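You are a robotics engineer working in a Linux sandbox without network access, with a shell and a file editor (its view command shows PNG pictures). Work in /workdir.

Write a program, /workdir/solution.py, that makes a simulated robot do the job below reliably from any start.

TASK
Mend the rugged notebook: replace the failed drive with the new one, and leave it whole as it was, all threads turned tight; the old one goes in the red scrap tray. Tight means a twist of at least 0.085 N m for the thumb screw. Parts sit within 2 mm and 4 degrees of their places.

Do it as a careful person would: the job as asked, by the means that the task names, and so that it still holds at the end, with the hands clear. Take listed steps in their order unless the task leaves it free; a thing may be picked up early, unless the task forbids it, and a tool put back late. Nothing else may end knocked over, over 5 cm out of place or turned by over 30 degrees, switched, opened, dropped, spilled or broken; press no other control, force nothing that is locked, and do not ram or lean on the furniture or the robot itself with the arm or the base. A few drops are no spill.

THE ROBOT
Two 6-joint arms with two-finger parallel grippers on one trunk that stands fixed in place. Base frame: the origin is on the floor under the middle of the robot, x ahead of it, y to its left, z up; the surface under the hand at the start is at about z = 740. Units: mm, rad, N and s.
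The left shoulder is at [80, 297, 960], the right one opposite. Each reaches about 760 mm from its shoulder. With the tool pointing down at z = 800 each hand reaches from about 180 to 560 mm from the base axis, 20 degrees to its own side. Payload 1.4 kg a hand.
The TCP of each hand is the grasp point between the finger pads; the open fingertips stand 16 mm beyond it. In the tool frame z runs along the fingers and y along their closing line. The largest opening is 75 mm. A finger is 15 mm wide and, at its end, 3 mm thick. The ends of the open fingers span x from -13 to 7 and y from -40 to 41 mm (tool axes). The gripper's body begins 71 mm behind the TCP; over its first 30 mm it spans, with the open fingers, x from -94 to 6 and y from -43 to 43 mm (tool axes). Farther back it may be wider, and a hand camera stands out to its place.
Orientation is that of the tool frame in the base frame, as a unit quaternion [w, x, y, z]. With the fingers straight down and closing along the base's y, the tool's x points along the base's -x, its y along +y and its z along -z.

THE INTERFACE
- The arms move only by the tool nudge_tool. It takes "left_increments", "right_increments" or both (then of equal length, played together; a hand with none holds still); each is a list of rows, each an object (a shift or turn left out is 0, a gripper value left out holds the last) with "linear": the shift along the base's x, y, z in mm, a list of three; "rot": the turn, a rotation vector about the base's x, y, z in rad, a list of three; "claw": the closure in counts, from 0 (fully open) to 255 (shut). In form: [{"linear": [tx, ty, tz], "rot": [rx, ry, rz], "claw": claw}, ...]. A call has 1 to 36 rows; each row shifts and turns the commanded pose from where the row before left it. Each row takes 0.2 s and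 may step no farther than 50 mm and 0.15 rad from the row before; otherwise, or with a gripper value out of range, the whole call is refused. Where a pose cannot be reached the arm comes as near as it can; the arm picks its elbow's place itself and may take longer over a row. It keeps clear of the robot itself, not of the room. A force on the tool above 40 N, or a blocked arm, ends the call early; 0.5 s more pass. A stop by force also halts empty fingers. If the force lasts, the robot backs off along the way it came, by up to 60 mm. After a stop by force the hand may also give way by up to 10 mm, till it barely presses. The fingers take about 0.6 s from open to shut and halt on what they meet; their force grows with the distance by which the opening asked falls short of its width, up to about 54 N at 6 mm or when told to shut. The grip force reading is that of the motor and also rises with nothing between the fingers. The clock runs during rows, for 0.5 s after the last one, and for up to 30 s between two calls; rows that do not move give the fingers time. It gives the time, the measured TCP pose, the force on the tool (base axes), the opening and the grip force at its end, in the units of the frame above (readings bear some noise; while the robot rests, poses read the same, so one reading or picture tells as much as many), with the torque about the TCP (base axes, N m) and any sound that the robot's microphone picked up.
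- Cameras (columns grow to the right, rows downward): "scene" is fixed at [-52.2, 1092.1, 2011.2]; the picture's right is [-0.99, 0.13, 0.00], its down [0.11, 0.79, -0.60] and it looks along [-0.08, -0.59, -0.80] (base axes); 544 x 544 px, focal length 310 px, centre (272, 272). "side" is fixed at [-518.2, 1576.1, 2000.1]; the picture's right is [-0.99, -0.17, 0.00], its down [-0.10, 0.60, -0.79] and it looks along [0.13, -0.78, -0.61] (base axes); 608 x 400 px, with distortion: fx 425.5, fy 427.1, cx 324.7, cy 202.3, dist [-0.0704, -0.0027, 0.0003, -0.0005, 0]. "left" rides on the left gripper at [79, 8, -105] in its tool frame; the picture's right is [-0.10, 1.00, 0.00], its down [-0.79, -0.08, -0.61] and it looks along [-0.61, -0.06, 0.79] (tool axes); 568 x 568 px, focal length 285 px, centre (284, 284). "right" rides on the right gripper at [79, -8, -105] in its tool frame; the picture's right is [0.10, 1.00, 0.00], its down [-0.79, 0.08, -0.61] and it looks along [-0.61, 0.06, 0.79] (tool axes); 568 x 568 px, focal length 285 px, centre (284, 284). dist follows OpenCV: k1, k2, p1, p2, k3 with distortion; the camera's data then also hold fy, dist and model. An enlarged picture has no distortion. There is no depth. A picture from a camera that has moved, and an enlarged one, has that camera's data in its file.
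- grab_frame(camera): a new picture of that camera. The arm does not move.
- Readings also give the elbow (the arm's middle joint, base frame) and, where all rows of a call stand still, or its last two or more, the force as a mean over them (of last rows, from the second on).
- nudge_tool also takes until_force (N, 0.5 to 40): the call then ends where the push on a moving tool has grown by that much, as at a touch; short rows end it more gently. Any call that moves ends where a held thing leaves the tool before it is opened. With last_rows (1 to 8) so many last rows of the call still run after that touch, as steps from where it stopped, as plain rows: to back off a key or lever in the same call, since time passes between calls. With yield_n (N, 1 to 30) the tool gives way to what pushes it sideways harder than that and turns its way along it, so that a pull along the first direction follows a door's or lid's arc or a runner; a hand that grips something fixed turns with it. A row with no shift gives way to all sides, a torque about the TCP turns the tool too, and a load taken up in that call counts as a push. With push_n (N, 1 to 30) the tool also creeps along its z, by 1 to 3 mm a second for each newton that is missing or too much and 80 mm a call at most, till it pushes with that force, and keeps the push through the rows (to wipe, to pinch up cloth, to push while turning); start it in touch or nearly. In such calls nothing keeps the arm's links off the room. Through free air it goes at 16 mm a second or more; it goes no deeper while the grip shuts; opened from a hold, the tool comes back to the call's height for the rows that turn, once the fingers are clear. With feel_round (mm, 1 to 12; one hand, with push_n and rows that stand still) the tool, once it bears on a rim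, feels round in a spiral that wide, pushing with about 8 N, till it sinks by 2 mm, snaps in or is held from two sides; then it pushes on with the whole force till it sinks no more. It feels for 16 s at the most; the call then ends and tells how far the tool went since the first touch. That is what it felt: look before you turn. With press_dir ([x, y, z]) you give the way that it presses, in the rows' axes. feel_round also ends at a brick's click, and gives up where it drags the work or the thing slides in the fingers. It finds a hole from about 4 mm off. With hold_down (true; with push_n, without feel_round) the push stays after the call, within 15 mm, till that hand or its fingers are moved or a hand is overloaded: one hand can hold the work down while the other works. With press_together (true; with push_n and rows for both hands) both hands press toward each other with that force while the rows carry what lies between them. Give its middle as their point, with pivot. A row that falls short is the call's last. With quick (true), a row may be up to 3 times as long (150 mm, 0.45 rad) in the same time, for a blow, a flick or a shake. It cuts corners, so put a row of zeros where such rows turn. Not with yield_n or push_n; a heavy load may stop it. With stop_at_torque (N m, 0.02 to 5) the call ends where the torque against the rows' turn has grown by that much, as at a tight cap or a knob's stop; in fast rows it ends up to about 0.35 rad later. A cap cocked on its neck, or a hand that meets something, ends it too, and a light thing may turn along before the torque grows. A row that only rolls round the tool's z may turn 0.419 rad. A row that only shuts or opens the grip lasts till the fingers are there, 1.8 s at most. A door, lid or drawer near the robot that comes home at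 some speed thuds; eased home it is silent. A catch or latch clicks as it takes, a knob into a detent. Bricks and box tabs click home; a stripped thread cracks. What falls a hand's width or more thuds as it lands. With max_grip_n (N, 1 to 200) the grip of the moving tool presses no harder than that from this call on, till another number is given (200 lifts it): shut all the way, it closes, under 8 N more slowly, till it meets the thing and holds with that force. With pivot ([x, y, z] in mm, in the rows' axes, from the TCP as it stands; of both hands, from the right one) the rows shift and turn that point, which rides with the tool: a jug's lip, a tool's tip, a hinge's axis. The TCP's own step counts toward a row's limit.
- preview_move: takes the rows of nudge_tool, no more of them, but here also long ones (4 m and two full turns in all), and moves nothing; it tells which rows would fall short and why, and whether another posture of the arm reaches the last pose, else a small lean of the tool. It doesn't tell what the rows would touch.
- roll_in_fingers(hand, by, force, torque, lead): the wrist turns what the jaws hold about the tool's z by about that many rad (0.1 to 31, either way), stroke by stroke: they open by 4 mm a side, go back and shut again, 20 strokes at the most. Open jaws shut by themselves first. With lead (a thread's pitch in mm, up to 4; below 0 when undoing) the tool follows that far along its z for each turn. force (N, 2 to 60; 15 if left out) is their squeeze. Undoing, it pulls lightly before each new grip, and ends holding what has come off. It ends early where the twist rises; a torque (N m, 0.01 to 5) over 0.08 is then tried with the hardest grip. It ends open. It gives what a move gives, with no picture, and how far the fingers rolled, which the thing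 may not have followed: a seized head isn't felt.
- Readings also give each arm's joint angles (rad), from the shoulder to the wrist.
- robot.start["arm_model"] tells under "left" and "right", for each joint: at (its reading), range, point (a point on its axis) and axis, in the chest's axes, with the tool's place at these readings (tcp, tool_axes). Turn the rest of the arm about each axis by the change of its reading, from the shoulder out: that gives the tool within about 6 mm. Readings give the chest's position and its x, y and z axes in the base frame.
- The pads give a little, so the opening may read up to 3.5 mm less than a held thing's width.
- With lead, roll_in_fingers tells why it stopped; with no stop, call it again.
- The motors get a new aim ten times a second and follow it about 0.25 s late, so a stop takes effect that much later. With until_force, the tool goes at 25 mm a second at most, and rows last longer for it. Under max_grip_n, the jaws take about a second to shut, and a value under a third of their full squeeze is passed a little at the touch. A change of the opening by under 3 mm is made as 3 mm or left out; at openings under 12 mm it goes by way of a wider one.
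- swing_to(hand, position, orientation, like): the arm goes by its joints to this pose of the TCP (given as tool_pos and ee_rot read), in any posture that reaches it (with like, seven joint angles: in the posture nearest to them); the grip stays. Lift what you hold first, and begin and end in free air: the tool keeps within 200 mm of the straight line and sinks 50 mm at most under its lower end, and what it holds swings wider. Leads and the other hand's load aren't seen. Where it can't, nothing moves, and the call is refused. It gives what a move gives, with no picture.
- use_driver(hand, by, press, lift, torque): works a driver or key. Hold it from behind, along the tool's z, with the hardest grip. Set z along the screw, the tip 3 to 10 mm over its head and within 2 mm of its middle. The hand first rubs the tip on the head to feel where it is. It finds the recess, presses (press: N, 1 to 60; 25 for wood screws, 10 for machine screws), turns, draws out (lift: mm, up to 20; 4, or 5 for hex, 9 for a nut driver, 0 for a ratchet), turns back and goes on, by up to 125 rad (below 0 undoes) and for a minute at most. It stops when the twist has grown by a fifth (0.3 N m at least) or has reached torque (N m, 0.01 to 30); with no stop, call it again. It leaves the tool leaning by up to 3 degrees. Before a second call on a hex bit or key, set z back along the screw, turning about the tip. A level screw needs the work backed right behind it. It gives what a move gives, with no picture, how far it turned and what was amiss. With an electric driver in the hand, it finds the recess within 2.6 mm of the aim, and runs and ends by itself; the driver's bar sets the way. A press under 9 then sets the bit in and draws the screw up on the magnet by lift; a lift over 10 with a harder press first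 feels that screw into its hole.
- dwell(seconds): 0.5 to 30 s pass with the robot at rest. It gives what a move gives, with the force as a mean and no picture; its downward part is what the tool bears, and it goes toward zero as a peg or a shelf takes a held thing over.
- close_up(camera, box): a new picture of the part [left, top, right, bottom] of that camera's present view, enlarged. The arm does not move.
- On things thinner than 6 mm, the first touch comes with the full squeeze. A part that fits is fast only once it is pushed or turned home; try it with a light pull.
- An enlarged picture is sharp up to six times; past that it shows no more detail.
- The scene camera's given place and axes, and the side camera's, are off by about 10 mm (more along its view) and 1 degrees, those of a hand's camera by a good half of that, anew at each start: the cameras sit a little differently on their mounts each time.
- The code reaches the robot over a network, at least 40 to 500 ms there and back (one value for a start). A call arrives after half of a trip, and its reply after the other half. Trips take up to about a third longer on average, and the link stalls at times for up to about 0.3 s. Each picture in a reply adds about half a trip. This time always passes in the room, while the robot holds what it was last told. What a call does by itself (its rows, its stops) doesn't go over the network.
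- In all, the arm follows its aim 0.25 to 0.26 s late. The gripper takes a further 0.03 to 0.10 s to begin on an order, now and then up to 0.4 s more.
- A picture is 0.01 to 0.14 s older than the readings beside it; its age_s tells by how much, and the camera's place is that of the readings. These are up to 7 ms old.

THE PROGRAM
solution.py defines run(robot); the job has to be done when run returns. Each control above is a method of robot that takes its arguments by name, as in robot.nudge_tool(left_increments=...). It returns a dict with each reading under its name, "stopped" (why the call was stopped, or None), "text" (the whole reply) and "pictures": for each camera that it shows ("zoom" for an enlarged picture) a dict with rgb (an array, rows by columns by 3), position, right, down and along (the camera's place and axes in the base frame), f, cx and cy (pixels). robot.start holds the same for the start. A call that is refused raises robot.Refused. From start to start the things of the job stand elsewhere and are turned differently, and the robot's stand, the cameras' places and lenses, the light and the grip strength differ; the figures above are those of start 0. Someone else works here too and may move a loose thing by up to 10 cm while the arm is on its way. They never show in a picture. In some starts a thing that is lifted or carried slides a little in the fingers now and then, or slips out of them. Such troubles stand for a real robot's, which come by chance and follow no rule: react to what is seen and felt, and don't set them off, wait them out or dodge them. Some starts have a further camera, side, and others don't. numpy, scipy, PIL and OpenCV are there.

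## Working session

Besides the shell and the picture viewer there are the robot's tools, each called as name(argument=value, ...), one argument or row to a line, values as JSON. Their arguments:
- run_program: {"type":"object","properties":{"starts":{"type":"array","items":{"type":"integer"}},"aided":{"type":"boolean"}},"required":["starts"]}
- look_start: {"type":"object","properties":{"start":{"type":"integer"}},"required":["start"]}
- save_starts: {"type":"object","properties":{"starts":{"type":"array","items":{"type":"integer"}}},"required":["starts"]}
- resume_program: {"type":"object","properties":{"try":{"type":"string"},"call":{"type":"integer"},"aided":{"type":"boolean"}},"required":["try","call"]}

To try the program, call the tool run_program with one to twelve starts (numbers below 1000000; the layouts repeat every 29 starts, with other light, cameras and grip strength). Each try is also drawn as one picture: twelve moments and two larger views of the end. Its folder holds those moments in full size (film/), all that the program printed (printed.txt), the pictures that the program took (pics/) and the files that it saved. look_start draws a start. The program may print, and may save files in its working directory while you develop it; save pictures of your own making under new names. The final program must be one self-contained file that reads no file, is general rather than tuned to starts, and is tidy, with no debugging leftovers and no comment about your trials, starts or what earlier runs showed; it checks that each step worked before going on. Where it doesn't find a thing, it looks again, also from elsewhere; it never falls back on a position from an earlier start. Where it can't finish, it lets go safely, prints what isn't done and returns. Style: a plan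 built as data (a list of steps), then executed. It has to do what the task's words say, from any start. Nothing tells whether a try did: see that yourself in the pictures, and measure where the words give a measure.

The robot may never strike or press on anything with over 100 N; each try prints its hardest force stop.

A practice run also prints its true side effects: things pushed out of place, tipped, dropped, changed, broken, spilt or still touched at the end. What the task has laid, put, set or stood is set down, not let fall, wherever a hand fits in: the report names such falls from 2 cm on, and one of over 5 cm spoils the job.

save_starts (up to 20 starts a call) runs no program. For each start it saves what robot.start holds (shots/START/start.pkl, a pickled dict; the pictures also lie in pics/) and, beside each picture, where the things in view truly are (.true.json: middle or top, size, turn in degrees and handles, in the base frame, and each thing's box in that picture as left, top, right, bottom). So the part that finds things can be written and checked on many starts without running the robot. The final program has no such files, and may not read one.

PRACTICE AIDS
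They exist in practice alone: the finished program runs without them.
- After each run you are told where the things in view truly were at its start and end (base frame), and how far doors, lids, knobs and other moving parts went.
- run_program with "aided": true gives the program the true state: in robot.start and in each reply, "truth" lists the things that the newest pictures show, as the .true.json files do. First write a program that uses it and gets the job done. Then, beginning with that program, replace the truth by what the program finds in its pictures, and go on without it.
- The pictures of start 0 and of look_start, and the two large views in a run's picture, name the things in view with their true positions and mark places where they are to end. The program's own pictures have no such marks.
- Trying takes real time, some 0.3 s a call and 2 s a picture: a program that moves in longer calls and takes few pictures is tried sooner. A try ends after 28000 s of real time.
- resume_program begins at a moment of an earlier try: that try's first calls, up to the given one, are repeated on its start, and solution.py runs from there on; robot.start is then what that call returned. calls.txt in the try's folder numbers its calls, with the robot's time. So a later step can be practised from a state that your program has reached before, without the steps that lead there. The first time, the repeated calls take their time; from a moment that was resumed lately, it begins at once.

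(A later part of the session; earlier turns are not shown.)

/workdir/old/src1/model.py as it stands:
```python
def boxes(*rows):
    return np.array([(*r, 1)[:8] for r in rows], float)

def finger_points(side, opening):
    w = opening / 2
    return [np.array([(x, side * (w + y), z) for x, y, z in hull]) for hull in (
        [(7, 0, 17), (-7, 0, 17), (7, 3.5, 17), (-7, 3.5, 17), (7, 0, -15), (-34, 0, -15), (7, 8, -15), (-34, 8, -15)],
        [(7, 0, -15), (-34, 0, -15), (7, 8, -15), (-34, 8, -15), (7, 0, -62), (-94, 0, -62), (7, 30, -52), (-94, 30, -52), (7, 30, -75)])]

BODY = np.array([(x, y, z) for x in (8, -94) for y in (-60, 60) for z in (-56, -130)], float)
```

```bash
cd /workdir && cat src/world.py; cat devhead.py ehead.py build.py e.py
```

```text
# ---------------------------------------------------------------- what is known of the hands and the things

FLAT = np.array([1, 1, 0, 0, 0, 1])
CELL = 4.0      # mm from point to point of the map of the bench
MET = 0.4       # the least share of a thing's edges that a picture has to bear out


class Part:
    def __init__(self, name, boxes, slot):
        self.name, self.boxes, self.rows, self.slot = name, boxes, edge_points(boxes), slot
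        self.at = None                          # its pose: in the tool's frame while a hand holds it
        self.hand, self.base = None, None       # what holds it, or what it rests on
        self.body = boxes[boxes[:, 1] < 150] if name == "notebook" else boxes
        self.corners = np.array(list(product(*((self.body[:, k].min(), self.body[:, k + 1].max()) for k in (0, 2)), [0])))

    @property
    def pose(self):
        return self.hand.pose @ self.at if self.hand else self.at

    def covers(self, points, margin=0):
        local = apply(inv(self.at), points)
        return ((local > self.corners[0] - margin) & (local < self.corners[-1] + margin))[..., :2].all(-1)


class World:
    """The hands' errors and the things' poses, with one joint doubt (covariance) that each picture narrows."""

    def __init__(self, robot):
        self.robot = robot
        self.hands = self.left, self.right = Hand(robot, "left"), Hand(robot, "right")
        self.left.other, self.right.other = self.right, self.left
        self.slots = {hand: slice(15 * k, 15 * k + 15) for k, hand in enumerate(self.hands)}
        self.parts = {name: Part(name, boxes, slice(30 + 6 * k, 36 + 6 * k)) for k, (name, boxes) in enumerate(SHAPES.items())}
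        self.size = 30 + 6 * len(SHAPES)
        self.doubt = np.zeros((self.size, self.size))
        self.bench, self.notebook = self.parts["bench"], self.parts["notebook"]
        self.bench.at = placed(0, 0, BENCH)

    def own(self, part):
        return np.eye(self.size)[part.slot]

    def riding(self, hand, T):
        """How a frame at pose T in the tool's follows the errors."""
        return carried(T) @ hand.sway() @ np.eye(self.size)[self.slots[hand]]

    def relative(self, part, hand):
        """A thing's pose in the tool's frame, and how that follows the errors."""
        if part.hand:
            return part.at, self.own(part)
        T = inv(hand.pose) @ part.at
        return T, self.own(part) - self.riding(hand, T)

    def age(self):
        for hand, slot in self.slots.items():
            self.doubt[slot, slot] += np.diag(hand.wander)
            hand.wander = np.zeros(15)

    def define(self, part, T, follows, spread, holder):
        """Gives a thing a new pose, whose error follows the others' and has a spread of its own."""
        self.age()
        change = np.eye(self.size)
        change[part.slot] = follows
        self.doubt = change @ self.doubt @ change.T
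        self.doubt[part.slot, part.slot] += np.diag(np.square(spread))
        part.at, part.hand, part.base = (T, holder, None) if holder in self.hands else (T, None, holder)

    def seat(self, part, rise=0.0, spread=(0.8, 0.8, 0.3, 0.003, 0.003, 0.008)):
        """Takes a thing to be at its place in the notebook."""
        T = raised(SEATS[part.name], rise)
        self.define(part, self.notebook.at @ T, carried(T) @ self.own(self.notebook), spread, self.notebook)

    def attach(self, part, hand):
        self.define(part, *self.relative(part, hand), (1.0, 1.0, 1.0, 0.015, 0.015, 0.015), hand)

    def rest(self, part, base, height):
        """A held thing now rests on another."""
        T = inv(base.at) @ part.pose
        T = placed(*T[:2, 3], height, yaw_of(T))
        follows = np.where(FLAT[:, None], self.own(part) + self.riding(part.hand, part.at), carried(T) @ self.own(base))
        self.define(part, base.at @ T, follows, (1.5, 1.5, 0.3, 0.003, 0.003, 0.02), base)

    def suppose(self, part, T, hand):
        """Puts a thing on the bench at pose T, as this hand's picture suggests: known beside the hand, not by itself."""
        follows = FLAT[:, None] * self.riding(hand, inv(hand.pose) @ T)
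        self.define(part, T, follows, (4, 4, 0.2, 0.002, 0.002, 0.05), self.bench)

    def loosen(self, part, shift):
        """Allows for a thing, with all that rests on it, to have moved by about so many mm."""
        follows = np.zeros((self.size, 6))
        for other in self.parts.values():
            if other.at is not None and part in (other, other.base):
                follows[other.slot] = carried(inv(part.at) @ other.at)
        spread = shift * np.repeat([1, 1 / np.abs(part.corners).max()], 3) * (1 if part.hand else 0.1 + 0.9 * FLAT)
        self.doubt = self.doubt + follows * spread ** 2 @ follows.T

    def shift(self, step):
        for hand, slot in self.slots.items():
            hand.error = hand.error + step[slot]
        for part in self.parts.values():
            if part.at is not None:
                part.at = stepped(part.at, step[part.slot])

    def snapshot(self):
        self.age()
        return (self.doubt.copy(), [hand.error for hand in self.hands],
                [(part.at, part.hand, part.base) for part in self.parts.values()])

    def restore(self, snapshot):
        self.doubt = snapshot[0].copy()
        for hand, error in zip(self.hands, snapshot[1]):
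            hand.error = error
        for part, state in zip(self.parts.values(), snapshot[2]):
            part.at, part.hand, part.base = state

    # -- pictures

    def view(self, hand):
        view = View(self.robot.grab_frame(camera=hand.name)["pictures"][hand.name])
        for piece in gripper(hand.opening):
            view.hide(apply(inv(hand.mount), piece), 5)
        for piece in gripper(hand.other.opening):
            piece = apply(inv(hand.pose @ hand.mount) @ hand.other.pose, piece)
            if piece[:, 2].min() > 10:
                view.hide(piece, 12)
        return view

    def outline(self, hand, view, without=()):
        """The edges that this hand's picture should show, thing by thing."""
        poses = {part: inv(hand.pose @ hand.mount) @ part.pose for part in self.parts.values() if part.at is not None}
        scene = [(part.boxes, T) for part, T in poses.items()]
        edges = {part: Edges(view, part.rows, T, scene) for part, T in poses.items()
                 if part not in without and part.hand is not hand.other}
        return {part: these for part, these in edges.items() if len(these.points) >= 12}

    def fit(self, hand, view, without=()):
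        """Fits hand and things to the picture; gives for each thing in view the share of its edges that are met."""
        self.age()
        total, unsure, camera = np.zeros(self.size), self.doubt, inv(hand.mount)
        for part, edges in sorted(self.outline(hand, view, without).items(), key=lambda pair: -len(pair[1].points)):
            T, follows = self.relative(part, hand)
            slopes, doubt = edges.slopes(camera @ T), follows @ unsure @ follows.T
            if np.sqrt((slopes @ doubt * slopes).sum(1).mean()) > 2:
                step = edges.search(camera @ T, doubt)
                knowledge = follows.T @ slopes.T @ slopes / len(slopes) * 10
                unsure = np.linalg.solve(np.eye(self.size) + unsure @ knowledge @ follows, unsure)
                self.shift(unsure @ knowledge @ step)
                total += unsure @ knowledge @ step
        for reaches in ((5, 4, 3), (2, 2)):
            outline = self.outline(hand, view, without)
            if not outline:
                return {}
            for reach in reaches:
                misses, own_slopes, slopes = [], [], []
                for part, edges in outline.items():
                    T, follows = self.relative(part, hand)
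                    miss, slope = edges.misses(camera @ T, reach)
                    misses.append(miss)
                    own_slopes.append(slope)
                    slopes.append(slope @ follows)
                found = np.isfinite(np.concatenate(misses))
                miss, slope, step = np.concatenate(misses)[found], np.concatenate(slopes)[found], np.zeros(self.size)
                for width in (reach, reach / 2, reach / 4):
                    weighted = slope.T / (1 + ((miss - slope @ step) / max(width, 0.5)) ** 2) ** 2 / PIXEL_DOUBT ** 2
                    doubt = np.linalg.solve(np.eye(self.size) + self.doubt @ weighted @ slope, self.doubt)
                    step = doubt @ weighted @ (miss + slope @ total) - total
                self.shift(step)
                total += step
        self.doubt = (doubt + doubt.T) / 2
        return {part: share_met(np.abs(miss - slope @ step) < 1.2, own[:, :2])
                for part, miss, slope, own in zip(outline, misses, slopes, own_slopes)}

    def look(self, hand, *needed):
        """Narrows the doubt by a new picture; tells whether it shows the needed things about where they should be."""
        view = self.view(hand)
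        for part in self.parts.values():
            if part.hand is hand:
                self.loosen(part, 0.5)
        before = self.snapshot()
        met = self.fit(hand, view)
        note("look", met)
        astray = [part for part in met if met[part] < MET and (part in needed or part.hand)]
        if astray:
            self.restore(before)
            for part in astray:
                self.loosen(part, 4)
            loosened = self.snapshot()
            again = self.fit(hand, view)
            note("  loosened", again)
            if all(again.get(part, 0) > MET + 0.1 for part in astray):
                met, before = again, loosened
        astray = [part for part in met if met[part] < MET]
        if astray:
            self.restore(before)
            met = self.fit(hand, view, astray)
            note("  without", met)
        return all(met.get(part, 0) >= MET for part in needed)

    def spot(self, part, hand, view):
        """Looks for a thing anywhere on the bench in this picture; tells whether it is there."""
        before, best, guesses = self.snapshot(), (MET + 0.1, None), []
        riders = [other for other in self.parts.values() if other.base is part]
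        places = [inv(part.at) @ other.at for other in riders]
        sketch = [part.body, *(shifted(other.boxes, T[:3, 3]) for other, T in zip(riders, places))]
        for score, T in match(view, hand.pose @ hand.mount, np.vstack(sketch)):
            if len(guesses) < 3 and all(norm(gap(T, other) * [1, 1, 1, 1, 1, 60]) > 25 for other in guesses):
                guesses.append(T)
                self.suppose(part, T, hand)
                for other, place in zip(riders, places):
                    self.define(other, T @ place, carried(place) @ self.own(part), (0.8, 0.8, 0.3, 0.003, 0.003, 0.008), part)
                met = self.fit(hand, view)
                note("guess", part.name, score, T[:2, 3], yaw_of(T), met)
                best = max(best, (min(met.get(part, 0), 2 * score), self.snapshot()), key=lambda pair: pair[0])
                self.restore(before)
        self.restore(best[1] or before)
        return best[1] is not None

    def bare(self, hand, view):
        """A grid of points on the bench, square with the notebook, and which of them this picture shows as bare mat."""
        cells = np.arange(-600.0, 600.0, CELL)
        points = apply(self.notebook.at, np.dstack([*np.meshgrid(cells, cells), np.zeros((len(cells),) * 2)]))
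        at = apply(inv(hand.pose @ hand.mount), points)
        colours = np.log(view.colours(view.pixels(at)) + 8)
        bare = view.shows(view.pixels(at)) & (at[..., 2] > 20) & (colours[..., 2] - colours[..., 0] > 0.22)
        for part in self.parts.values():
            if part.base is not None:
                bare &= ~part.covers(points)
        return points, bare.astype(np.uint8)


def share_met(met, slopes):
    """The share of a thing's edge points that are met, among those that tell of the direction that fits worst."""
    slopes = slopes / (norm(slopes, axis=1, keepdims=True) + 0.3)
    shares = np.linalg.solve(slopes.T @ slopes + 8 * np.eye(2), slopes.T * met @ slopes + 8 * met.mean() * np.eye(2))
    return np.linalg.eigvals(shares).real.min()
import pickle, base64, zlib, time
np.set_printoptions(precision=2, suppress=True, linewidth=220)
def _f(a):
    if isinstance(a, dict): return ' '.join(f'{getattr(k,"name",k)}:{_f(v)}' for k, v in a.items())
    if isinstance(a, (float, np.floating)): return f'{a:.2f}'
    return str(a)
class Spy:
    n = 0
    log = []
    def __init__(s, robot): s._r = robot; s.start = robot.start; s.Refused = robot.Refused
    def __getattr__(s, k):
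        def call(**kw):
            r = getattr(s._r, k)(**kw); Spy.n += 1
            Spy.log.append((Spy.n, k, kw, {a: b for a, b in r.items() if a != 'pictures'}))
            if r.get('stopped'): note('STOP', r['stopped'][:150])
            extra = [a for a in r if 'sound' in a or 'out of reach' in a or 'heard' in a]
            if extra: note('EXTRA', {a: r[a] for a in extra})
            return r
        return call
def note(*a): print(f'[{Spy.n}]', *map(_f, a))
def dump(job):
    hs = [{k: v for k, v in h.__dict__.items() if k not in ('robot', 'other')} for h in job.hands]
    ps = {n: {**{k: v for k, v in p.__dict__.items() if k not in ('boxes', 'rows', 'hand', 'slot', 'base', 'body', 'corners')}, 'base': p.base and p.base.name, 'hand': p.hand and p.hand.name, 'slot': p.slot} for n, p in job.parts.items()}
    return pickle.loads(pickle.dumps(dict(n=Spy.n, hands=hs, parts=ps, doubt=job.doubt, memo=getattr(job, 'memo', None))))
def load(robot, d, cls=None):
    job = object.__new__(cls or Job); job.robot = robot; job.hands = []
    for h in d['hands']:
        H = object.__new__(Hand); H.__dict__.update(pickle.loads(pickle.dumps(h))); H.robot = robot; job.hands.append(H)
    job.slots = {hand: slice(15 * k, 15 * k + 15) for k, hand in enumerate(job.hands)}
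    job.parts = {name: Part(name, boxes, slice(30 + 6 * k, 36 + 6 * k)) for k, (name, boxes) in enumerate(SHAPES.items())}
    job.size = 30 + 6 * len(SHAPES); M = np.zeros((job.size, len(d['doubt']))); M[:30, :30] = np.eye(30)
    for n, p in d['parts'].items():
        if n in job.parts:
            P = job.parts[n]; M[P.slot, p['slot']] = np.eye(6)
            P.__dict__.update({k: v for k, v in p.items() if k not in ('hand', 'slot', 'base')}); P.base = job.parts.get(p.get('base')); P.hand = {None: None, 'left': job.hands[0], 'right': job.hands[1]}[p['hand']]
    job.left, job.right = job.hands; job.left.other, job.right.other = job.right, job.left; job.bench, job.notebook = job.parts['bench'], job.parts['notebook']
    job.doubt = M @ d['doubt'] @ M.T; job.memo = d.get('memo'); Spy.n = d['n']
    return job
MARKS = {}
VIEWS = {}
def mark(job, name): MARKS[name] = dump(job); note('== mark', name)
_view = World.view
def _spied_view(self, hand):
    v = _view(self, hand); VIEWS[Spy.n] = (hand.name, dump(self)); return v
World.view = _spied_view
def flush(): pickle.dump(dict(log=Spy.log, marks=MARKS, views=VIEWS), open('log.pkl', 'wb'))
DEG=np.array([1,1,1,57.3,57.3,57.3])
def last(): return Spy.log[-1][3]
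def truths(*names):
    for l in Spy.log[::-1]:
        if l[1]=='grab_frame':
            return [(t['name'],t['centre'],t['yaw'],t['tilt']) for t in l[3].get('truth',[]) if 'centre' in t and any(n in t['name'] for n in names or ('screw',)) and 'block' not in t['name'] and 'driver' not in t['name']]
def steps(job,first,stop=99):
    for k,(text,action,*args) in list(enumerate(PLAN))[first:stop]:
        t=time.process_time(); action(job,*args); note('#### done',k,text,'cpu',time.process_time()-t,'time',[l[3]['time_s'] for l in Spy.log if 'time_s' in l[3]][-1],truths('drive','caddy','cover','battery','rugged')); mark(job,str(k))
# build.py [try mark] : src + devhead + e.py -> solution.py (dev); e.py defines main(job)
import sys,pickle,base64,zlib,os
SRC=['head','model0','geom','model','hand','vision','world','job']
def source(): return '\n\n'.join(open(f'/workdir/src/{f}.py').read() for f in SRC if os.path.exists(f'/workdir/src/{f}.py'))
if __name__=='__main__':
    s=source()+'\n\n'+open('/workdir/devhead.py').read()+open('/workdir/ehead.py').read()+open('/workdir/e.py').read(); state='None'
    if len(sys.argv)>2:
        d=pickle.load(open(f'/workdir/runs/{sys.argv[1]}/log.pkl','rb'))['marks'][sys.argv[2]]; print('resume at call',d['n'])
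        state=repr(base64.b64encode(zlib.compress(pickle.dumps(d))))
    s+=f'''
STATE={state}
def run(robot):
    robot=Spy(robot)
    job=load(robot,pickle.loads(zlib.decompress(base64.b64decode(STATE)))) if STATE else Job(robot)
    try: main(job)
    except Exception:
        import traceback; print(traceback.format_exc())
    mark(job,'end'); flush()
'''
    compile(s,'solution.py','exec'); open('/workdir/solution.py','w').write(s)
import copy
def main(job):
    H=job.left; N=copy.copy(H); N.error=np.zeros(15); N.limits=np.array([[-9,9]]*6)
    H.adapt=lambda *a: None
    H.lag=np.array([0*FRICTION,FRICTION])
    I=lambda v: ' '.join(f'{x:4.0f}' for x in v)
    def show(t): note(t,'j3',H.motors[2],I((N.solve(H.aim,H.motors)[0]-H.motors)*1e3),gap(H.aim,H.read_pose)*[1,1,1,1e3,1e3,1e3])
    def base():
        for z in (880,900,880):
            H.travel(pointing((400,250,z),0,.25)); show('bent')
    H.travel(raised(H.pose,50)); base()
    G=lambda yaw: job.notebook.at@pinching((76,-88,90),yaw,.25)
    H.travel(G(-1.96)); show('far')
    for k in range(3): H.drive([],still=5); show(' still')
    for k in range(5):
        H.drive(H.track(G(y) for y in np.linspace(-1.96,1.04,23)[1:]),still=1); show('ccw')
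        H.drive(H.track(G(y) for y in np.linspace(1.04,-1.96,23)[1:]),still=1); show('cw')
    for k in range(2): H.drive([],still=5); show(' still')
    base()
    H.travel(G(-1.96)); show('far')
    for k in range(4):
        H.drive(H.track(G(y) for y in np.linspace(-1.96,1.04,23)[1:]),still=4); show('ccw4')
        H.drive(H.track(G(y) for y in np.linspace(1.04,-1.96,23)[1:]),still=4); show('cw4')
    base()
    del H.adapt
```

```bash
cd /workdir && cat src/model.py src/vision.py
```

```text
# ---------------------------------------------------------------- the things, as boxes

BENCH = 740.0
MAT, ALLOY, DARK, BLACK = (70, 107, 140), (125, 130, 138), (58, 60, 60), (40, 42, 43)
WHITE, CREAM, YELLOW, WOOD, RED = (200, 200, 198), (212, 202, 158), (215, 185, 45), (180, 130, 80), (165, 45, 42)
STEEL, BEIGE, BRASS, COPPER = (175, 175, 175), (150, 138, 125), (180, 145, 75), (185, 105, 62)
BOARD, GREEN, BLUE = (56, 78, 105), (52, 108, 64), (58, 108, 180)
SOFT, SHARP, ROUND = 0, 1, 2
SIDES = (1, -1)


def box(x, y, z, colour, edges=SHARP):
    """A number for x or y stands for plus and minus it; one for z for a flat label."""
    x, y = (span if np.ndim(span) else (-span, span) for span in (x, y))
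    return [*sorted(x), *sorted(y), *(z if np.ndim(z) else (z, z + 0.002)), *colour, edges]


def disc(x, y, radius, z, colour):
    return box((x - radius, x + radius), (y - radius, y + radius), z, colour, ROUND)


def frame(inner, outer, z, colour):
    """Four walls between two rectangles, each given by its half sides."""
    return [wall for s in SIDES for wall in (box(outer[0], (s * inner[1], s * outer[1]), z, colour),
                                             box((s * inner[0], s * outer[0]), inner[1], z, colour))]


def corners(inner, outer, begin, z, colour):
    """Four angles between two rectangles."""
    return [wall for a, b in product(SIDES, SIDES) for wall in (
        box((a * begin[0], a * outer[0]), (b * inner[1], b * outer[1]), z, colour),
        box((a * inner[0], a * outer[0]), (b * begin[1], b * inner[1]), z, colour))]


def shifted(boxes, offset):
    return np.array(boxes, float) + np.r_[np.repeat(offset, 2), np.zeros(4)]


def drive(body, label):
    return [box(34.1, (-48.6, 46), (0, 9.6), body), box(34.1, (46, 50), (0, 9.6), YELLOW),
            box(2.6, 11, (9.6, 20.4), BLUE), box((8, 26.2), (-37, 33.1), 9.6, label),
            box((-28.5, -5.3), (-37, 33.1), 9.6, WHITE)]


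SHAPES = {name: np.array(boxes, float) for name, boxes in {
    "bench": [box(2000, 2000, (-20, 0), MAT, SOFT)],
    "notebook": [
        *shifted(frame((62.5, 119.5), (66, 130), (6, 46), ALLOY), (26, 0, 0)),
        *(box(107, (s * 130, s * 145), (6, 46), ALLOY) for s in SIDES),
        *(box(x, 130, (6, 46), ALLOY) for x in ((92, 107), (-45.1, -39.7), (-107, -100))),
        *(box((-100, -45.1), (s * 107.1, s * 130), (6, 46), ALLOY) for s in SIDES),
        box((-100, -45.1), 107.1, (6, 27.3), DARK), box((90.7, 104.4), (37, 83.5), 46, CREAM),
        *(box((a * 90.5, a * 109.5), (b * 128.5, b * 147.5), (6, 56), BLACK, SOFT) for a, b in product(SIDES, SIDES)),
        *(box((x - 8, x + 8), (s * 145, s * 145.01), (26, 34), BLACK) for x in (-40, -10, 25, 55) for s in SIDES),
        box((107, 330), (-170, 250), (0, 7), ALLOY, SOFT), box(121, 159, (0, 6), BLACK, SOFT),
        *(box((a * 80, a * 121), (b * 118, b * 160), (6, 14), WOOD, SOFT) for a, b in product(SIDES, SIDES)),
        *shifted(frame((57.5, 114.1), (62.5, 119.5), (6, 43.1), BLACK), (26, 0, 0)),
        box((-32, 84), (-4.5, 115), (6, 21.6), BOARD), box((-32, 84), (-115, -4.5), (6, 21.6), ALLOY),
        box((47.3, 79.6), (7.2, 76), (25.6 - 1, 25.6), GREEN), box((57.7, 68.8), (16.3, 69.9), 25.6, WHITE),
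        box((14.3, 36.1), (35.9, 62), (21.6, 25.9), COPPER), box((23, 31), (38, 110), (24, 28), COPPER, SOFT),
        box((-28.1, 18.2), (64.8, 111), (21.6, 31.6), ALLOY), disc(-5, 87.9, 20.8, 31.6, DARK),
        *(disc(76, s * 88, 5.9, (21.6, 43.1), BRASS) for s in SIDES), disc(26, 8, 5.9, (21.6, 30.7), BRASS),
        *shifted([*corners((36.6, 50.9), (38.4, 53.6), (21, 37.5), (21.6, 27.3), BLACK),
                  box(21, (50.9, 53.6), (21.6, 26.1), YELLOW)], (26, -60, 0))],
    "cover": [
        box(61.2, 118, (0, 3.6), DARK), box((-37.4, -15.1), (-99.8, -43.8), 3.6, WHITE),
        box(5.8, 31.6, (3.6, 12.1), BLACK),
        *(box((-49.5, -13.5), (y, y + 2), 3.6, (32, 33, 34)) for y in (62, 66.5, 71, 75.5)),
        *(disc(50, s * 88, 9, 3.6, BEIGE) for s in SIDES)],
    "battery": [
        box(26, 104.8, (0, 26.2), DARK), box(23.2, 102.2, (26.2, 28.4), DARK),
        box(7.1, 60, 28.4, YELLOW),
        *(box((26, 46), (s * 36.1, s * 53.9), (18.3, 22), DARK) for s in SIDES)],
    "caddy": [
        *(box((s * 26.8, s * 38.5), (-49.1, 49.1), (11, 12.2), ALLOY) for s in SIDES),
        *(box(26.8, y, (11, 12.2), ALLOY) for y in ((-49.1, -29.8), (37.9, 49.1))),
        *(box((s * 36.5, s * 38.5), 37.5, (0, 11), ALLOY) for s in SIDES),
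        *(box((s * 29, s * 36.9), 45.9, 12.2, DARK) for s in SIDES),
        box(8.1, (49.1, 77), (11, 12.2), ALLOY), box(10.9, (-41.9, -36.9), (12.2, 21), BLUE)],
    "old drive": drive(DARK, RED),
    "new drive": drive((160, 165, 172), GREEN),
    "tray": [*frame((52.7, 72.2), (55.3, 74.4), (0, 20.4), RED), box(52, 72, (0, 4), RED, SOFT)],
    **{name: [disc(0, 0, 6.9, (0, 8.1), STEEL)] for name in ("left screw", "right screw", "inner screw")},
}.items()}
SEATS = {"cover": placed(26, 0, 43), "battery": placed(-72.1, 0, 28), "caddy": placed(26, -60, 21),
         "old drive": placed(26, -60, 21), "new drive": placed(26, -60, 21), "inner screw": placed(26, 8, 21 + 12.2),
         "left screw": placed(76, 88, 43 + 3.6), "right screw": placed(76, -88, 43 + 3.6)}


def gripper(opening):
    """The corners of the convex pieces of the gripper, in the tool's frame."""
    tip = [(x, y, z) for x, wide, z in ((7, 3.5, 17), (-7, 3.5, 17), (7, 8, -15), (-34, 8, -15)) for y in (0, wide)]
    root = tip[4:] + [(7, 0, -70), (-80, 0, -70), (7, 38, -66), (7, 38, -72)]
    fingers = [(np.array(piece) + [0, opening / 2, 0]) * [1, side, 1] for piece in (tip, root) for side in SIDES]
    return fingers + [np.array(list(product((7, -94), (55, -55), (-65, -130))), float)]
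# ---------------------------------------------------------------- seeing: models of boxes fitted to a picture's edges

SIDE_SHADE = 0.6    # how light a side is beside a top
EDGE_RISE = 0.09    # the least relative rise that counts as an edge
PIXEL_DOUBT = 2.0


class View:
    """A picture of a hand camera: its lens, its pixels, and what the gripper hides."""

    def __init__(self, picture):
        self.f, self.centre = picture["f"], np.array([picture["cx"], picture["cy"]]) - 0.5
        self.rgb = cv2.GaussianBlur(np.asarray(picture["rgb"], np.float32), (0, 0), 0.7)
        self.size = np.array(self.rgb.shape[1::-1])
        self.hidden = np.zeros(self.rgb.shape[:2], np.uint8)

    def pixels(self, points):
        return points[..., :2] / np.maximum(points[..., 2:], 1) * self.f + self.centre

    def rays(self, pixels):
        return np.concatenate([(pixels - self.centre) / self.f, np.ones_like(pixels[..., :1])], -1)

    @cached_property
    def slope(self):
        """Which way each colour rises at each pixel; about as long at faint edges as at strong ones."""
        smooth = np.log(cv2.GaussianBlur(self.rgb, (0, 0), 1.3) + 12)
        slope = np.stack([cv2.Sobel(smooth, cv2.CV_32F, 1, 0), cv2.Sobel(smooth, cv2.CV_32F, 0, 1)], -1) / 8
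        slope[self.hidden > 0], slope[[0, -1]], slope[:, [0, -1]] = 0, 0, 0
        return slope / (np.sqrt((slope ** 2).sum((2, 3), keepdims=True)) + 0.045)

    def hide(self, points, margin=4):
        hull = cv2.convexHull(np.clip(self.pixels(points), -5000, 5000).astype(np.int32))
        cv2.fillConvexPoly(self.hidden, hull, 1)
        cv2.polylines(self.hidden, [hull], True, 1, 2 * margin)

    def shows(self, pixels, margin=4):
        inside = ((pixels > margin) & (pixels < self.size - 1 - margin)).all(-1)
        at = np.clip(pixels, 0, self.size - 1).astype(int)
        return inside & (self.hidden[at[..., 1], at[..., 0]] == 0)

    def colours(self, pixels):
        at = [pixels[..., 1], pixels[..., 0]]
        return np.stack([map_coordinates(self.rgb[..., k], at, order=1, mode="nearest") for k in range(3)], -1)


def cast(rays, scene):
    """Depth and colour of what each ray from the camera meets first. scene: pairs of solids and their pose."""
    depth, colour = np.full(len(rays), 1e5), np.full((len(rays), 3), np.nan)
    for solids, T in scene:
        origin, ways = -T[:3, 3] @ T[:3, :3], T[:3, :3].T @ rays.T + 1e-9
        for solid in solids:
            a, b = (solid[0:6:2] - origin)[:, None] / ways, (solid[1:6:2] - origin)[:, None] / ways
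            enter, leave = np.minimum(a, b), np.maximum(a, b)
            if solid[9] == ROUND:
                off, square = origin[:2] - (solid[0:4:2] + solid[1:4:2]) / 2, (ways[:2] ** 2).sum(0)
                nearest = -off @ ways[:2] / square
                half = np.sqrt(np.maximum(nearest ** 2 - (off @ off - (solid[1] - solid[0]) ** 2 / 4) / square, 0))
                enter[:2], leave[:2] = nearest - half, nearest + half
            near = enter.max(0)
            hit = np.flatnonzero((near < leave.min(0)) & (near > 0) & (near < depth))
            depth[hit] = near[hit]
            colour[hit] = solid[6:9] * np.where(enter[2, hit] == near[hit], 1, SIDE_SHADE)[:, None]
    return depth, colour


def edge_points(solids, spacing=3.0):
    """Rows of points along the solids' sharp edges: the place, the edge's direction and the solid's number."""
    rows = []
    for number, solid in enumerate(solids):
        span, lines = solid[:6].reshape(3, 2), []
        if solid[9] == ROUND:
            radius = (solid[1] - solid[0]) / 2
            angles = np.linspace(0, 2 * np.pi, int(12 * radius / spacing), endpoint=False)
            out = np.c_[np.cos(angles), np.sin(angles), 0 * angles]
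            lines = [np.c_[[*span[:2].mean(1), z] + radius * out, np.cross((0, 0, 1), out)] for z in span[2]]
        for axis in range(3 * int(solid[9] == SHARP)):
            (low, high), one, two = span[axis], (axis + 1) % 3, (axis + 2) % 3
            count = max(int((high - low) / spacing), 2)
            for u, v in product(span[one], span[two]) if high - low >= 3 else ():
                lines.append(np.zeros((count, 6)))
                lines[-1][:, [one, two, 3 + axis]] = u, v, 1
                lines[-1][:, axis] = np.linspace(low, high, 2 * count + 1)[1::2]
        rows += [np.c_[line, np.full(len(line), number)] for line in lines if np.ptp(span[2]) > 0.6 or line[0, 2] == span[2, 1]]
    return np.concatenate(rows + [np.empty((0, 7))])


class Edges:
    """The edge points of a thing that a picture should show, with the change of colour across each."""

    def __init__(self, view, rows, T, scene):
        self.view, self.points, self.ways, self.owners = view, rows[:, :3], rows[:, 3:6], rows[:, 6]
        at = apply(T, self.points)
        self.keep((at[:, 2] > 20) & view.shows(view.pixels(at)))
        at, pixels, across = self.project(T)
        offsets = np.array([-2.0, -0.1, 0.1, 2.0])[:, None, None]
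        depth, colour = cast(view.rays(pixels + offsets * across).reshape(-1, 3), scene)
        depth, colour = depth.reshape(4, -1), np.log(colour.reshape(4, -1, 3))
        near, far = colour[2] - colour[1], colour[3] - colour[0]
        contrast = norm(near, axis=1)
        keep = (np.abs(depth[1:3].min(0) - at[:, 2]) < 0.7) & (contrast > 0.4) & (norm(far - near, axis=1) < 0.6 * contrast)
        self.change = near[keep] / contrast[keep, None]
        self.keep(keep)

    def keep(self, which):
        self.points, self.ways, self.owners = self.points[which], self.ways[which], self.owners[which]

    def project(self, T):
        """The points in the camera's frame, their pixels, and the directions across their edges."""
        at = apply(T, self.points)
        pixels = self.view.pixels(at)
        along = self.view.pixels(at + self.ways @ T[:3, :3].T * 0.1) - pixels
        return at, pixels, along[:, ::-1] * [1, -1] / (norm(along, axis=1, keepdims=True) + 1e-9)

    def misses(self, T, reach):
        """How many pixels each point lies off the picture's edge (nan: none), and how a step of T would change that."""
        at, pixels, across = self.project(T)
        steps = np.arange(-reach - 1.5, reach + 1.51, 0.5)
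        spots, along = pixels[:, None] + steps[:, None] * across[:, None], across[:, None, ::-1] * [1, -1]
        profile = sum(self.view.colours(spots + k * along) for k in (-1.5, 0, 1.5)) / 3
        rise = ((profile[:, 3:] - profile[:, :-3]) / (profile.mean(1, keepdims=True) + 12) * self.change[:, None]).sum(2)
        steps = (steps[3:] - 0.75)[1:-1]
        before, peak, after = rise[:, :-2], rise[:, 1:-1], rise[:, 2:]
        merit = np.where((peak >= before) & (peak > after) & (peak > EDGE_RISE),
                         np.minimum(peak, 0.5) * np.exp(-0.5 * (steps / reach) ** 2), 0)
        best = np.arange(len(pixels)), merit.argmax(1)
        fraction = 0.25 * (before[best] - after[best]) / np.minimum(before[best] + after[best] - 2 * peak[best], -1e-9)
        miss = np.where((merit[best] > 0) & self.view.shows(pixels, 2), steps[best[1]] + fraction, np.nan)
        return miss, self.slopes(T)

    def slopes(self, T):
        at, _, across = self.project(T)
        pull = np.c_[across, -(across * at[:, :2]).sum(1) / at[:, 2]] * self.view.f / at[:, 2:] @ T[:3, :3]
        return np.hstack([pull, np.cross(self.points, pull)])

    def search(self, T, doubt):
        """The step of pose T, within its doubt, at which the edges meet those of the picture best."""
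        some = slice(None, None, max(len(self.points) // 200, 1))
        wanted = self.change[some, :, None] * self.project(T)[2][some, None, :]
        chance, root = np.random.default_rng(0), np.linalg.cholesky(doubt + 1e-10 * np.eye(6))
        best = np.zeros((1, 6))
        for width, kept in ((1.2, 20), (0.5, 10), (0.25, 5), (0.1, 1)):
            tried = np.r_[best, best[chance.integers(len(best), size=1200)] + width * chance.normal(size=(1200, 6))]
            steps = tried @ root.T
            points = self.points[some] @ Rotation.from_rotvec(steps[:, 3:]).as_matrix().transpose(0, 2, 1) + steps[:, None, :3]
            at = np.clip(np.round(self.view.pixels(apply(T, points))), 0, self.view.size - 1).astype(int)
            score = (np.maximum((self.view.slope[at[..., 1], at[..., 0]] * wanted).sum((2, 3)), 0) ** 2).mean(1)
            best = tried[np.argsort(0.001 * (tried ** 2).sum(1) - score)[:kept]]
        return root @ best[0]


def match(view, T, boxes):
    """Likely places (score, pose) of a thing standing on the bench, from a picture whose camera is at pose T."""
    cell = np.clip(np.ptp(boxes[:, :4]) / 45, 2, 5)
    middle, radius = T[:3, 3] + 120 * T[:3, 2], int(np.abs(boxes[:, :4]).max() * 1.3 / cell) + 3
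    xs, ys = (middle[k] + np.arange(-420, 420, cell) for k in (0, 1))
    top = np.median(boxes[:, 5])
    points = apply(inv(T), np.dstack([*np.meshgrid(xs, ys), np.full((len(ys), len(xs)), BENCH + top)]))
    pixels = view.pixels(points)
    seen = view.shows(pixels, 1) & (points[..., 2] > 20)
    picture = np.log(cv2.remap(view.rgb, pixels.astype(np.float32), None, cv2.INTER_LINEAR) + 20)
    sketch, inside = np.full((2 * radius + 1, 2 * radius + 1, 3), MAT, np.float32), np.zeros((2 * radius + 1,) * 2, np.float32)
    for box in boxes[np.argsort(boxes[:, 5], kind="stable")]:
        x0, x1, y0, y1 = np.round(box[:4] / cell + radius + 0.5).astype(int)
        sketch[y0:y1, x0:x1], inside[y0:y1, x0:x1] = box[6:9], 1
    sketch, inside = np.log(cv2.GaussianBlur(sketch, (0, 0), 0.8) + 20), cv2.dilate(inside, np.ones((7, 7)))
    layers = [seen.astype(np.float32), *(picture[..., k] * seen for k in range(3)), (picture ** 2).sum(2) * seen]
    spectra, found = [fft.rfft2(layer) for layer in layers], []
    for yaw in np.radians(np.arange(-180, 180, 6)):
        turn = cv2.getRotationMatrix2D((radius, radius), -np.degrees(yaw), 1)
        mask, shape = (cv2.warpAffine(image, turn, inside.shape, borderMode=cv2.BORDER_REPLICATE) for image in (inside, sketch))
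        kernels = [np.conj(fft.rfft2(kernel, seen.shape)) for kernel in
                   (mask, *(shape[..., k] * mask for k in range(3)), (shape ** 2).sum(2) * mask)]

        def total(*pairs):
            return fft.irfft2(sum(spectra[a] * kernels[b] for a, b in pairs), seen.shape)

        count = np.maximum(total((0, 0)), 1)
        ours, theirs = (np.array([total(pair[::way]) for pair in ((1, 0), (2, 0), (3, 0))]) for way in (1, -1))
        shared = total((1, 1), (2, 2), (3, 3)) - (ours * theirs).sum(0) / count
        spreads = (total((4, 0)) - (ours ** 2).sum(0) / count) + (total((0, 4)) - (theirs ** 2).sum(0) / count)
        score = 2 * shared / (spreads + 0.02 * mask.sum()) * np.minimum(count / mask.sum() / 0.7, 1)
        row, column = np.unravel_index(score.argmax(), score.shape)
        found.append((score.max(), placed(xs[(column + radius) % len(xs)], ys[(row + radius) % len(ys)], BENCH, yaw)))
    return sorted(found, key=lambda pair: -pair[0])


def fingertips(view):
    """The pixels of the two fingertips, which stand dark before a light ground; none if they don't."""
    grey = cv2.GaussianBlur(view.rgb.mean(2), (0, 0), 1.0)
    dark, light = np.percentile(grey[int(0.6 * len(grey)):], 15), np.percentile(grey[len(grey) // 3:len(grey) // 2], 70)
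    count, labels, stats, _ = cv2.connectedComponentsWithStats((grey < (dark + light) / 2).astype(np.uint8))
    rooted = [k for k in range(1, count) if stats[k, 1] + stats[k, 3] == len(grey) and stats[k, 4] > 2000]
    fingers = np.isin(labels, rooted)
    tops = np.where(fingers.any(0), fingers.argmax(0), len(grey))
    tips = []
    for _ in range(2):
        column = tops.argmin()
        row, reach = tops[column], int(view.f / 16)
        if not 8 < row < 0.7 * len(grey):
            return []
        left = max(column - reach // 3, 0)
        patch = grey[row - 4:row + 5, left:column + reach // 3]
        cover = np.clip((np.median(patch[0]) - patch) / (np.median(patch[0]) - patch.min()), 0, 1)
        cover[cover < 0.15] = 0
        tips.append([left + cover.sum(0) @ np.arange(cover.shape[1]) / cover.sum(), row + 4.5 - np.sort(cover.sum(0))[-3:].mean()])
        tops[max(column - 2 * reach, 0):column + 2 * reach] = len(grey)
    return np.array(sorted(tips))
```

```bash
cd /workdir && ls runs; cat runs/029*/printed.txt | cut -c1-220 | head -70; cat dev.py show.py; nproc
```

```text
003_start1
004_start1
005_start1
006_start1
007_start0
007_start1
007_start10
007_start13
007_start19
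007_start2
007_start26
007_start4
008_start1
009_start0
009_start1
009_start19
010_start1
011_start1
012_start1
013_start1
014_start1
015_start1
016_start1
017_start1
018_start1
019_start1
020_start1
021_start1
022_start1
023_start1
024_start1
025_start1
026_start1
027_start1
028_start1
029_start1
[147] bent j3 1.93   -3  -12  -19   16   -8   -5 [  3.39  -0.76   8.45 -10.37 -14.65  -5.84]
[148] bent j3 1.87    6   -3  -41   26   -3    6 [  6.23  -3.84  11.43  -8.67 -18.06  -2.24]
[149] bent j3 1.93    2   16  -23   17    5   -7 [ 2.14  0.08  0.26  8.33  9.85 -7.55]
[150] far j3 0.89    6   34  -65   37   -8   -9 [  1.77  -5.63   0.27  -4.6    7.23 -16.53]
[151]  still j3 0.89    6   34  -65   37   -8   -9 [  1.77  -5.63   0.27  -4.6    7.23 -16.53]
[152]  still j3 0.89    6   34  -65   37   -8   -9 [  1.77  -5.63   0.27  -4.6    7.23 -16.53]
[153]  still j3 0.89    6   34  -65   37   -8   -9 [  1.77  -5.63   0.27  -4.6    7.23 -16.53]
[154] ccw j3 0.87   -4   48  -98   67    5    1 [ 3.79  1.22  1.78 10.28 13.45  5.5 ]
[155] cw j3 0.89   -4   31  -64   45   -6  -11 [ 2.44 -0.09  1.07  0.47 12.34 -7.9 ]
[156] ccw j3 0.87   -4   46  -91   58    7    6 [ 4.89  1.12  0.98 11.31  6.9   9.43]
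[157] cw j3 0.89   -6   35  -73   51   -5  -14 [ 3.34  0.51  1.67 -0.06  9.59 -7.52]
[158] ccw j3 0.85   -5   34  -75   53    5    5 [3.69 1.92 2.68 9.6  5.89 9.22]
[159] cw j3 0.89   -6   32  -66   43   -3  -12 [ 3.94  0.61  1.07  1.27  8.12 -5.72]
[160] ccw j3 0.87   -1   43  -93   65    4    5 [ 3.09 -0.18  2.58  8.57 12.44  5.3 ]
[161] cw j3 0.90   -6   36  -76   57   -3  -18 [  3.14   1.01   2.07   2.06  13.08 -10.87]
[162] ccw j3 0.85   -4   36  -78   55    1    3 [ 2.89  0.92  2.18  5.05 10.1   7.61]
[163] cw j3 0.89   -3   31  -69   48    1  -11 [ 3.14  0.11  2.67  5.13  5.94 -5.61]
[164]  still j3 0.89   -2   31  -69   48    1  -11 [ 3.14  0.01  2.57  5.13  5.94 -5.61]
[165]  still j3 0.89   -2   31  -69   48    1  -11 [ 3.14  0.01  2.57  5.13  5.94 -5.61]
[166] bent j3 1.93   -2  -13  -22   21    6   11 [  3.6    0.61   9.43   2.76 -16.08  13.6 ]
[167] bent j3 1.87    8  -14  -36   31    8    6 [  4.37  -2.37  13.39   2.72 -19.98   1.02]
[168] bent j3 1.93    8   12  -23   24    6   -9 [  0.52  -1.29   1.46  10.63  12.04 -14.79]
[169] far j3 0.89    6   31  -69   48   -7  -11 [  0.77  -4.93   2.57  -4.05   9.97 -16.91]
[170] ccw4 j3 0.84   -4   31  -70   54    5    6 [ 2.09  2.22  2.48 10.99 11.33  9.83]
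[171] cw4 j3 0.89   -2   31  -69   48   -3  -12 [  2.74  -0.69   2.37   2.64   8.68 -10.33]
[172] ccw4 j3 0.85   -3   33  -75   54    2    1 [2.49 0.92 2.88 6.16 8.7  4.79]
[173] cw4 j3 0.89   -3   31  -72   53   -1  -12 [ 2.74  0.31  3.37  2.86  8.85 -8.69]
[174] ccw4 j3 0.85   -3   31  -72   55   -0    6 [ 1.79  0.92  3.28  5.55 12.73  9.63]
[175] cw4 j3 0.89   -1   29  -69   53   -1   -7 [ 1.84 -0.29  3.37  4.55 10.34 -6.15]
[176] ccw4 j3 0.84   -3   26  -61   46   -2    5 [ 1.59  0.62  2.68  2.33 10.8   7.5 ]
[177] cw4 j3 0.88   -3   22  -57   48    0  -12 [ 1.64  1.11  3.87  7.25  9.43 -8.96]
[178] bent j3 1.93   -3  -14  -25   29    5    7 [  2.9    1.21  10.33   1.02 -10.16  11.28]
[179] bent j3 1.88    9  -10  -47   46    2   -1 [  3.33  -3.38  14.5    0.2  -11.46  -9.15]
[180] bent j3 1.93    9    8  -23   26   -0   -7 [  0.32  -2.91   2.68   2.1   10.86 -16.75]
[180] == mark end
import glob,json,os,sys
from PIL import Image
import build
exec(build.source()); exec(open('/workdir/devhead.py').read())
def loadpic(fn):
    c=json.load(open(fn[:-4]+'.json')); c['rgb']=np.array(Image.open(fn).convert('RGB')); return c
def runlog(run): return pickle.load(open(f'/workdir/runs/{run}/log.pkl','rb'))
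def save(im,fn='/tmp/a.png'): Image.fromarray(np.ascontiguousarray(im)).save(fn)
def picfile(run,n,log):
    ns=[l[0] for l in log['log'] if l[1] in('grab_frame','close_up')]
    fs=[f for f in sorted(glob.glob(f'/workdir/runs/{run}/pics/*.png'),key=lambda f:int(os.path.basename(f).split('_')[0])) if not os.path.basename(f).startswith('000')]
    return fs[len(fs)-len(ns)+ns.index(n)]
def getview(run,n,log=None):
    log=log or runlog(run); h,d=log['views'][n]; job=load(None,d); hand=job.hands[h=='right']
    v=View(loadpic(picfile(run,n,log)))
    for piece in gripper(hand.opening): v.hide(apply(inv(hand.mount),piece),int(5*v.f/285))
    return job,hand,v
def bright(rgb): return np.clip(255*(np.clip(rgb,0,255)/255)**0.7,0,255).astype(np.uint8)
def overlay(job,hand,view,k=2,sets=None):
    im=cv2.resize(bright(view.rgb),None,fx=k,fy=k,interpolation=cv2.INTER_CUBIC)
    im[cv2.resize(view.hidden,None,fx=k,fy=k)>0,2]//=2
    sets=sets if sets is not None else [(e,inv(hand.mount)@job.relative(p,hand)[0]) for p,e in job.outline(hand,view).items()]
    for e,T in sets:
        for p,m in zip(e.project(T)[1],e.misses(T,2)[0]):
            col=(255,0,0) if not np.isfinite(m) else (0,255,0) if abs(m)<.6 else (255,200,0)
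            cv2.circle(im,tuple(np.round(((p+.5)*k-.5)*16).astype(int)),16,col,-1,cv2.LINE_AA,4)
    return im[::-1,::-1]
def ortho(view,T,z,x0,x1,y0,y1,k=4):
    X,Y=np.meshgrid(np.arange(x1,x0,-1/k),np.arange(y1,y0,-1/k),indexing='ij')
    P=apply(T,np.dstack([X,Y,np.full_like(X,z)])); px=view.pixels(P).astype(np.float32)
    return cv2.remap(bright(view.rgb),px[...,0],px[...,1],cv2.INTER_CUBIC)
def gridded(im,x0,x1,y0,y1,k,grid=10):
    im=im.copy()
    for x in range(int(np.ceil(x0/grid))*grid,x1,grid):
        r=int(round((x1-x)*k)); cv2.putText(im,str(x),(0,r+4),0,.35,(255,0,255))
        for y in range(int(np.ceil(y0/grid))*grid,y1,grid):
            c=int(round((y1-y)*k)); cv2.drawMarker(im,(c,r),(255,0,255),cv2.MARKER_CROSS,4,1)
    for y in range(int(np.ceil(y0/grid))*grid,y1,grid):
        if k*grid>=35 or y%(2*grid)==0: cv2.putText(im,str(y),(int((y1-y)*k)-10,10),0,.35,(255,0,255))
    return im
# show.py run n1 n2 ... : overlays after fitting
exec(open("/workdir/dev.py").read())
run=sys.argv[1]; L=runlog(run); ims=[]
for n in map(int,sys.argv[2:]):
    job,hand,v=getview(run,abs(n),L)
    if n>0: print(n,_f(job.fit(hand,v)))
    im=overlay(job,hand,v,2,None if n>0 else [])[200:]; k=min(1,1700/1136/min(len(sys.argv)-2,3)); ims.append(cv2.resize(im,None,fx=k,fy=k,interpolation=cv2.INTER_AREA))
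while len(ims)>3 and len(ims)%3: ims.append(ims[0]*0)
save(np.vstack([np.hstack(ims[i:i+3]) for i in range(0,len(ims),3)]))
2
```

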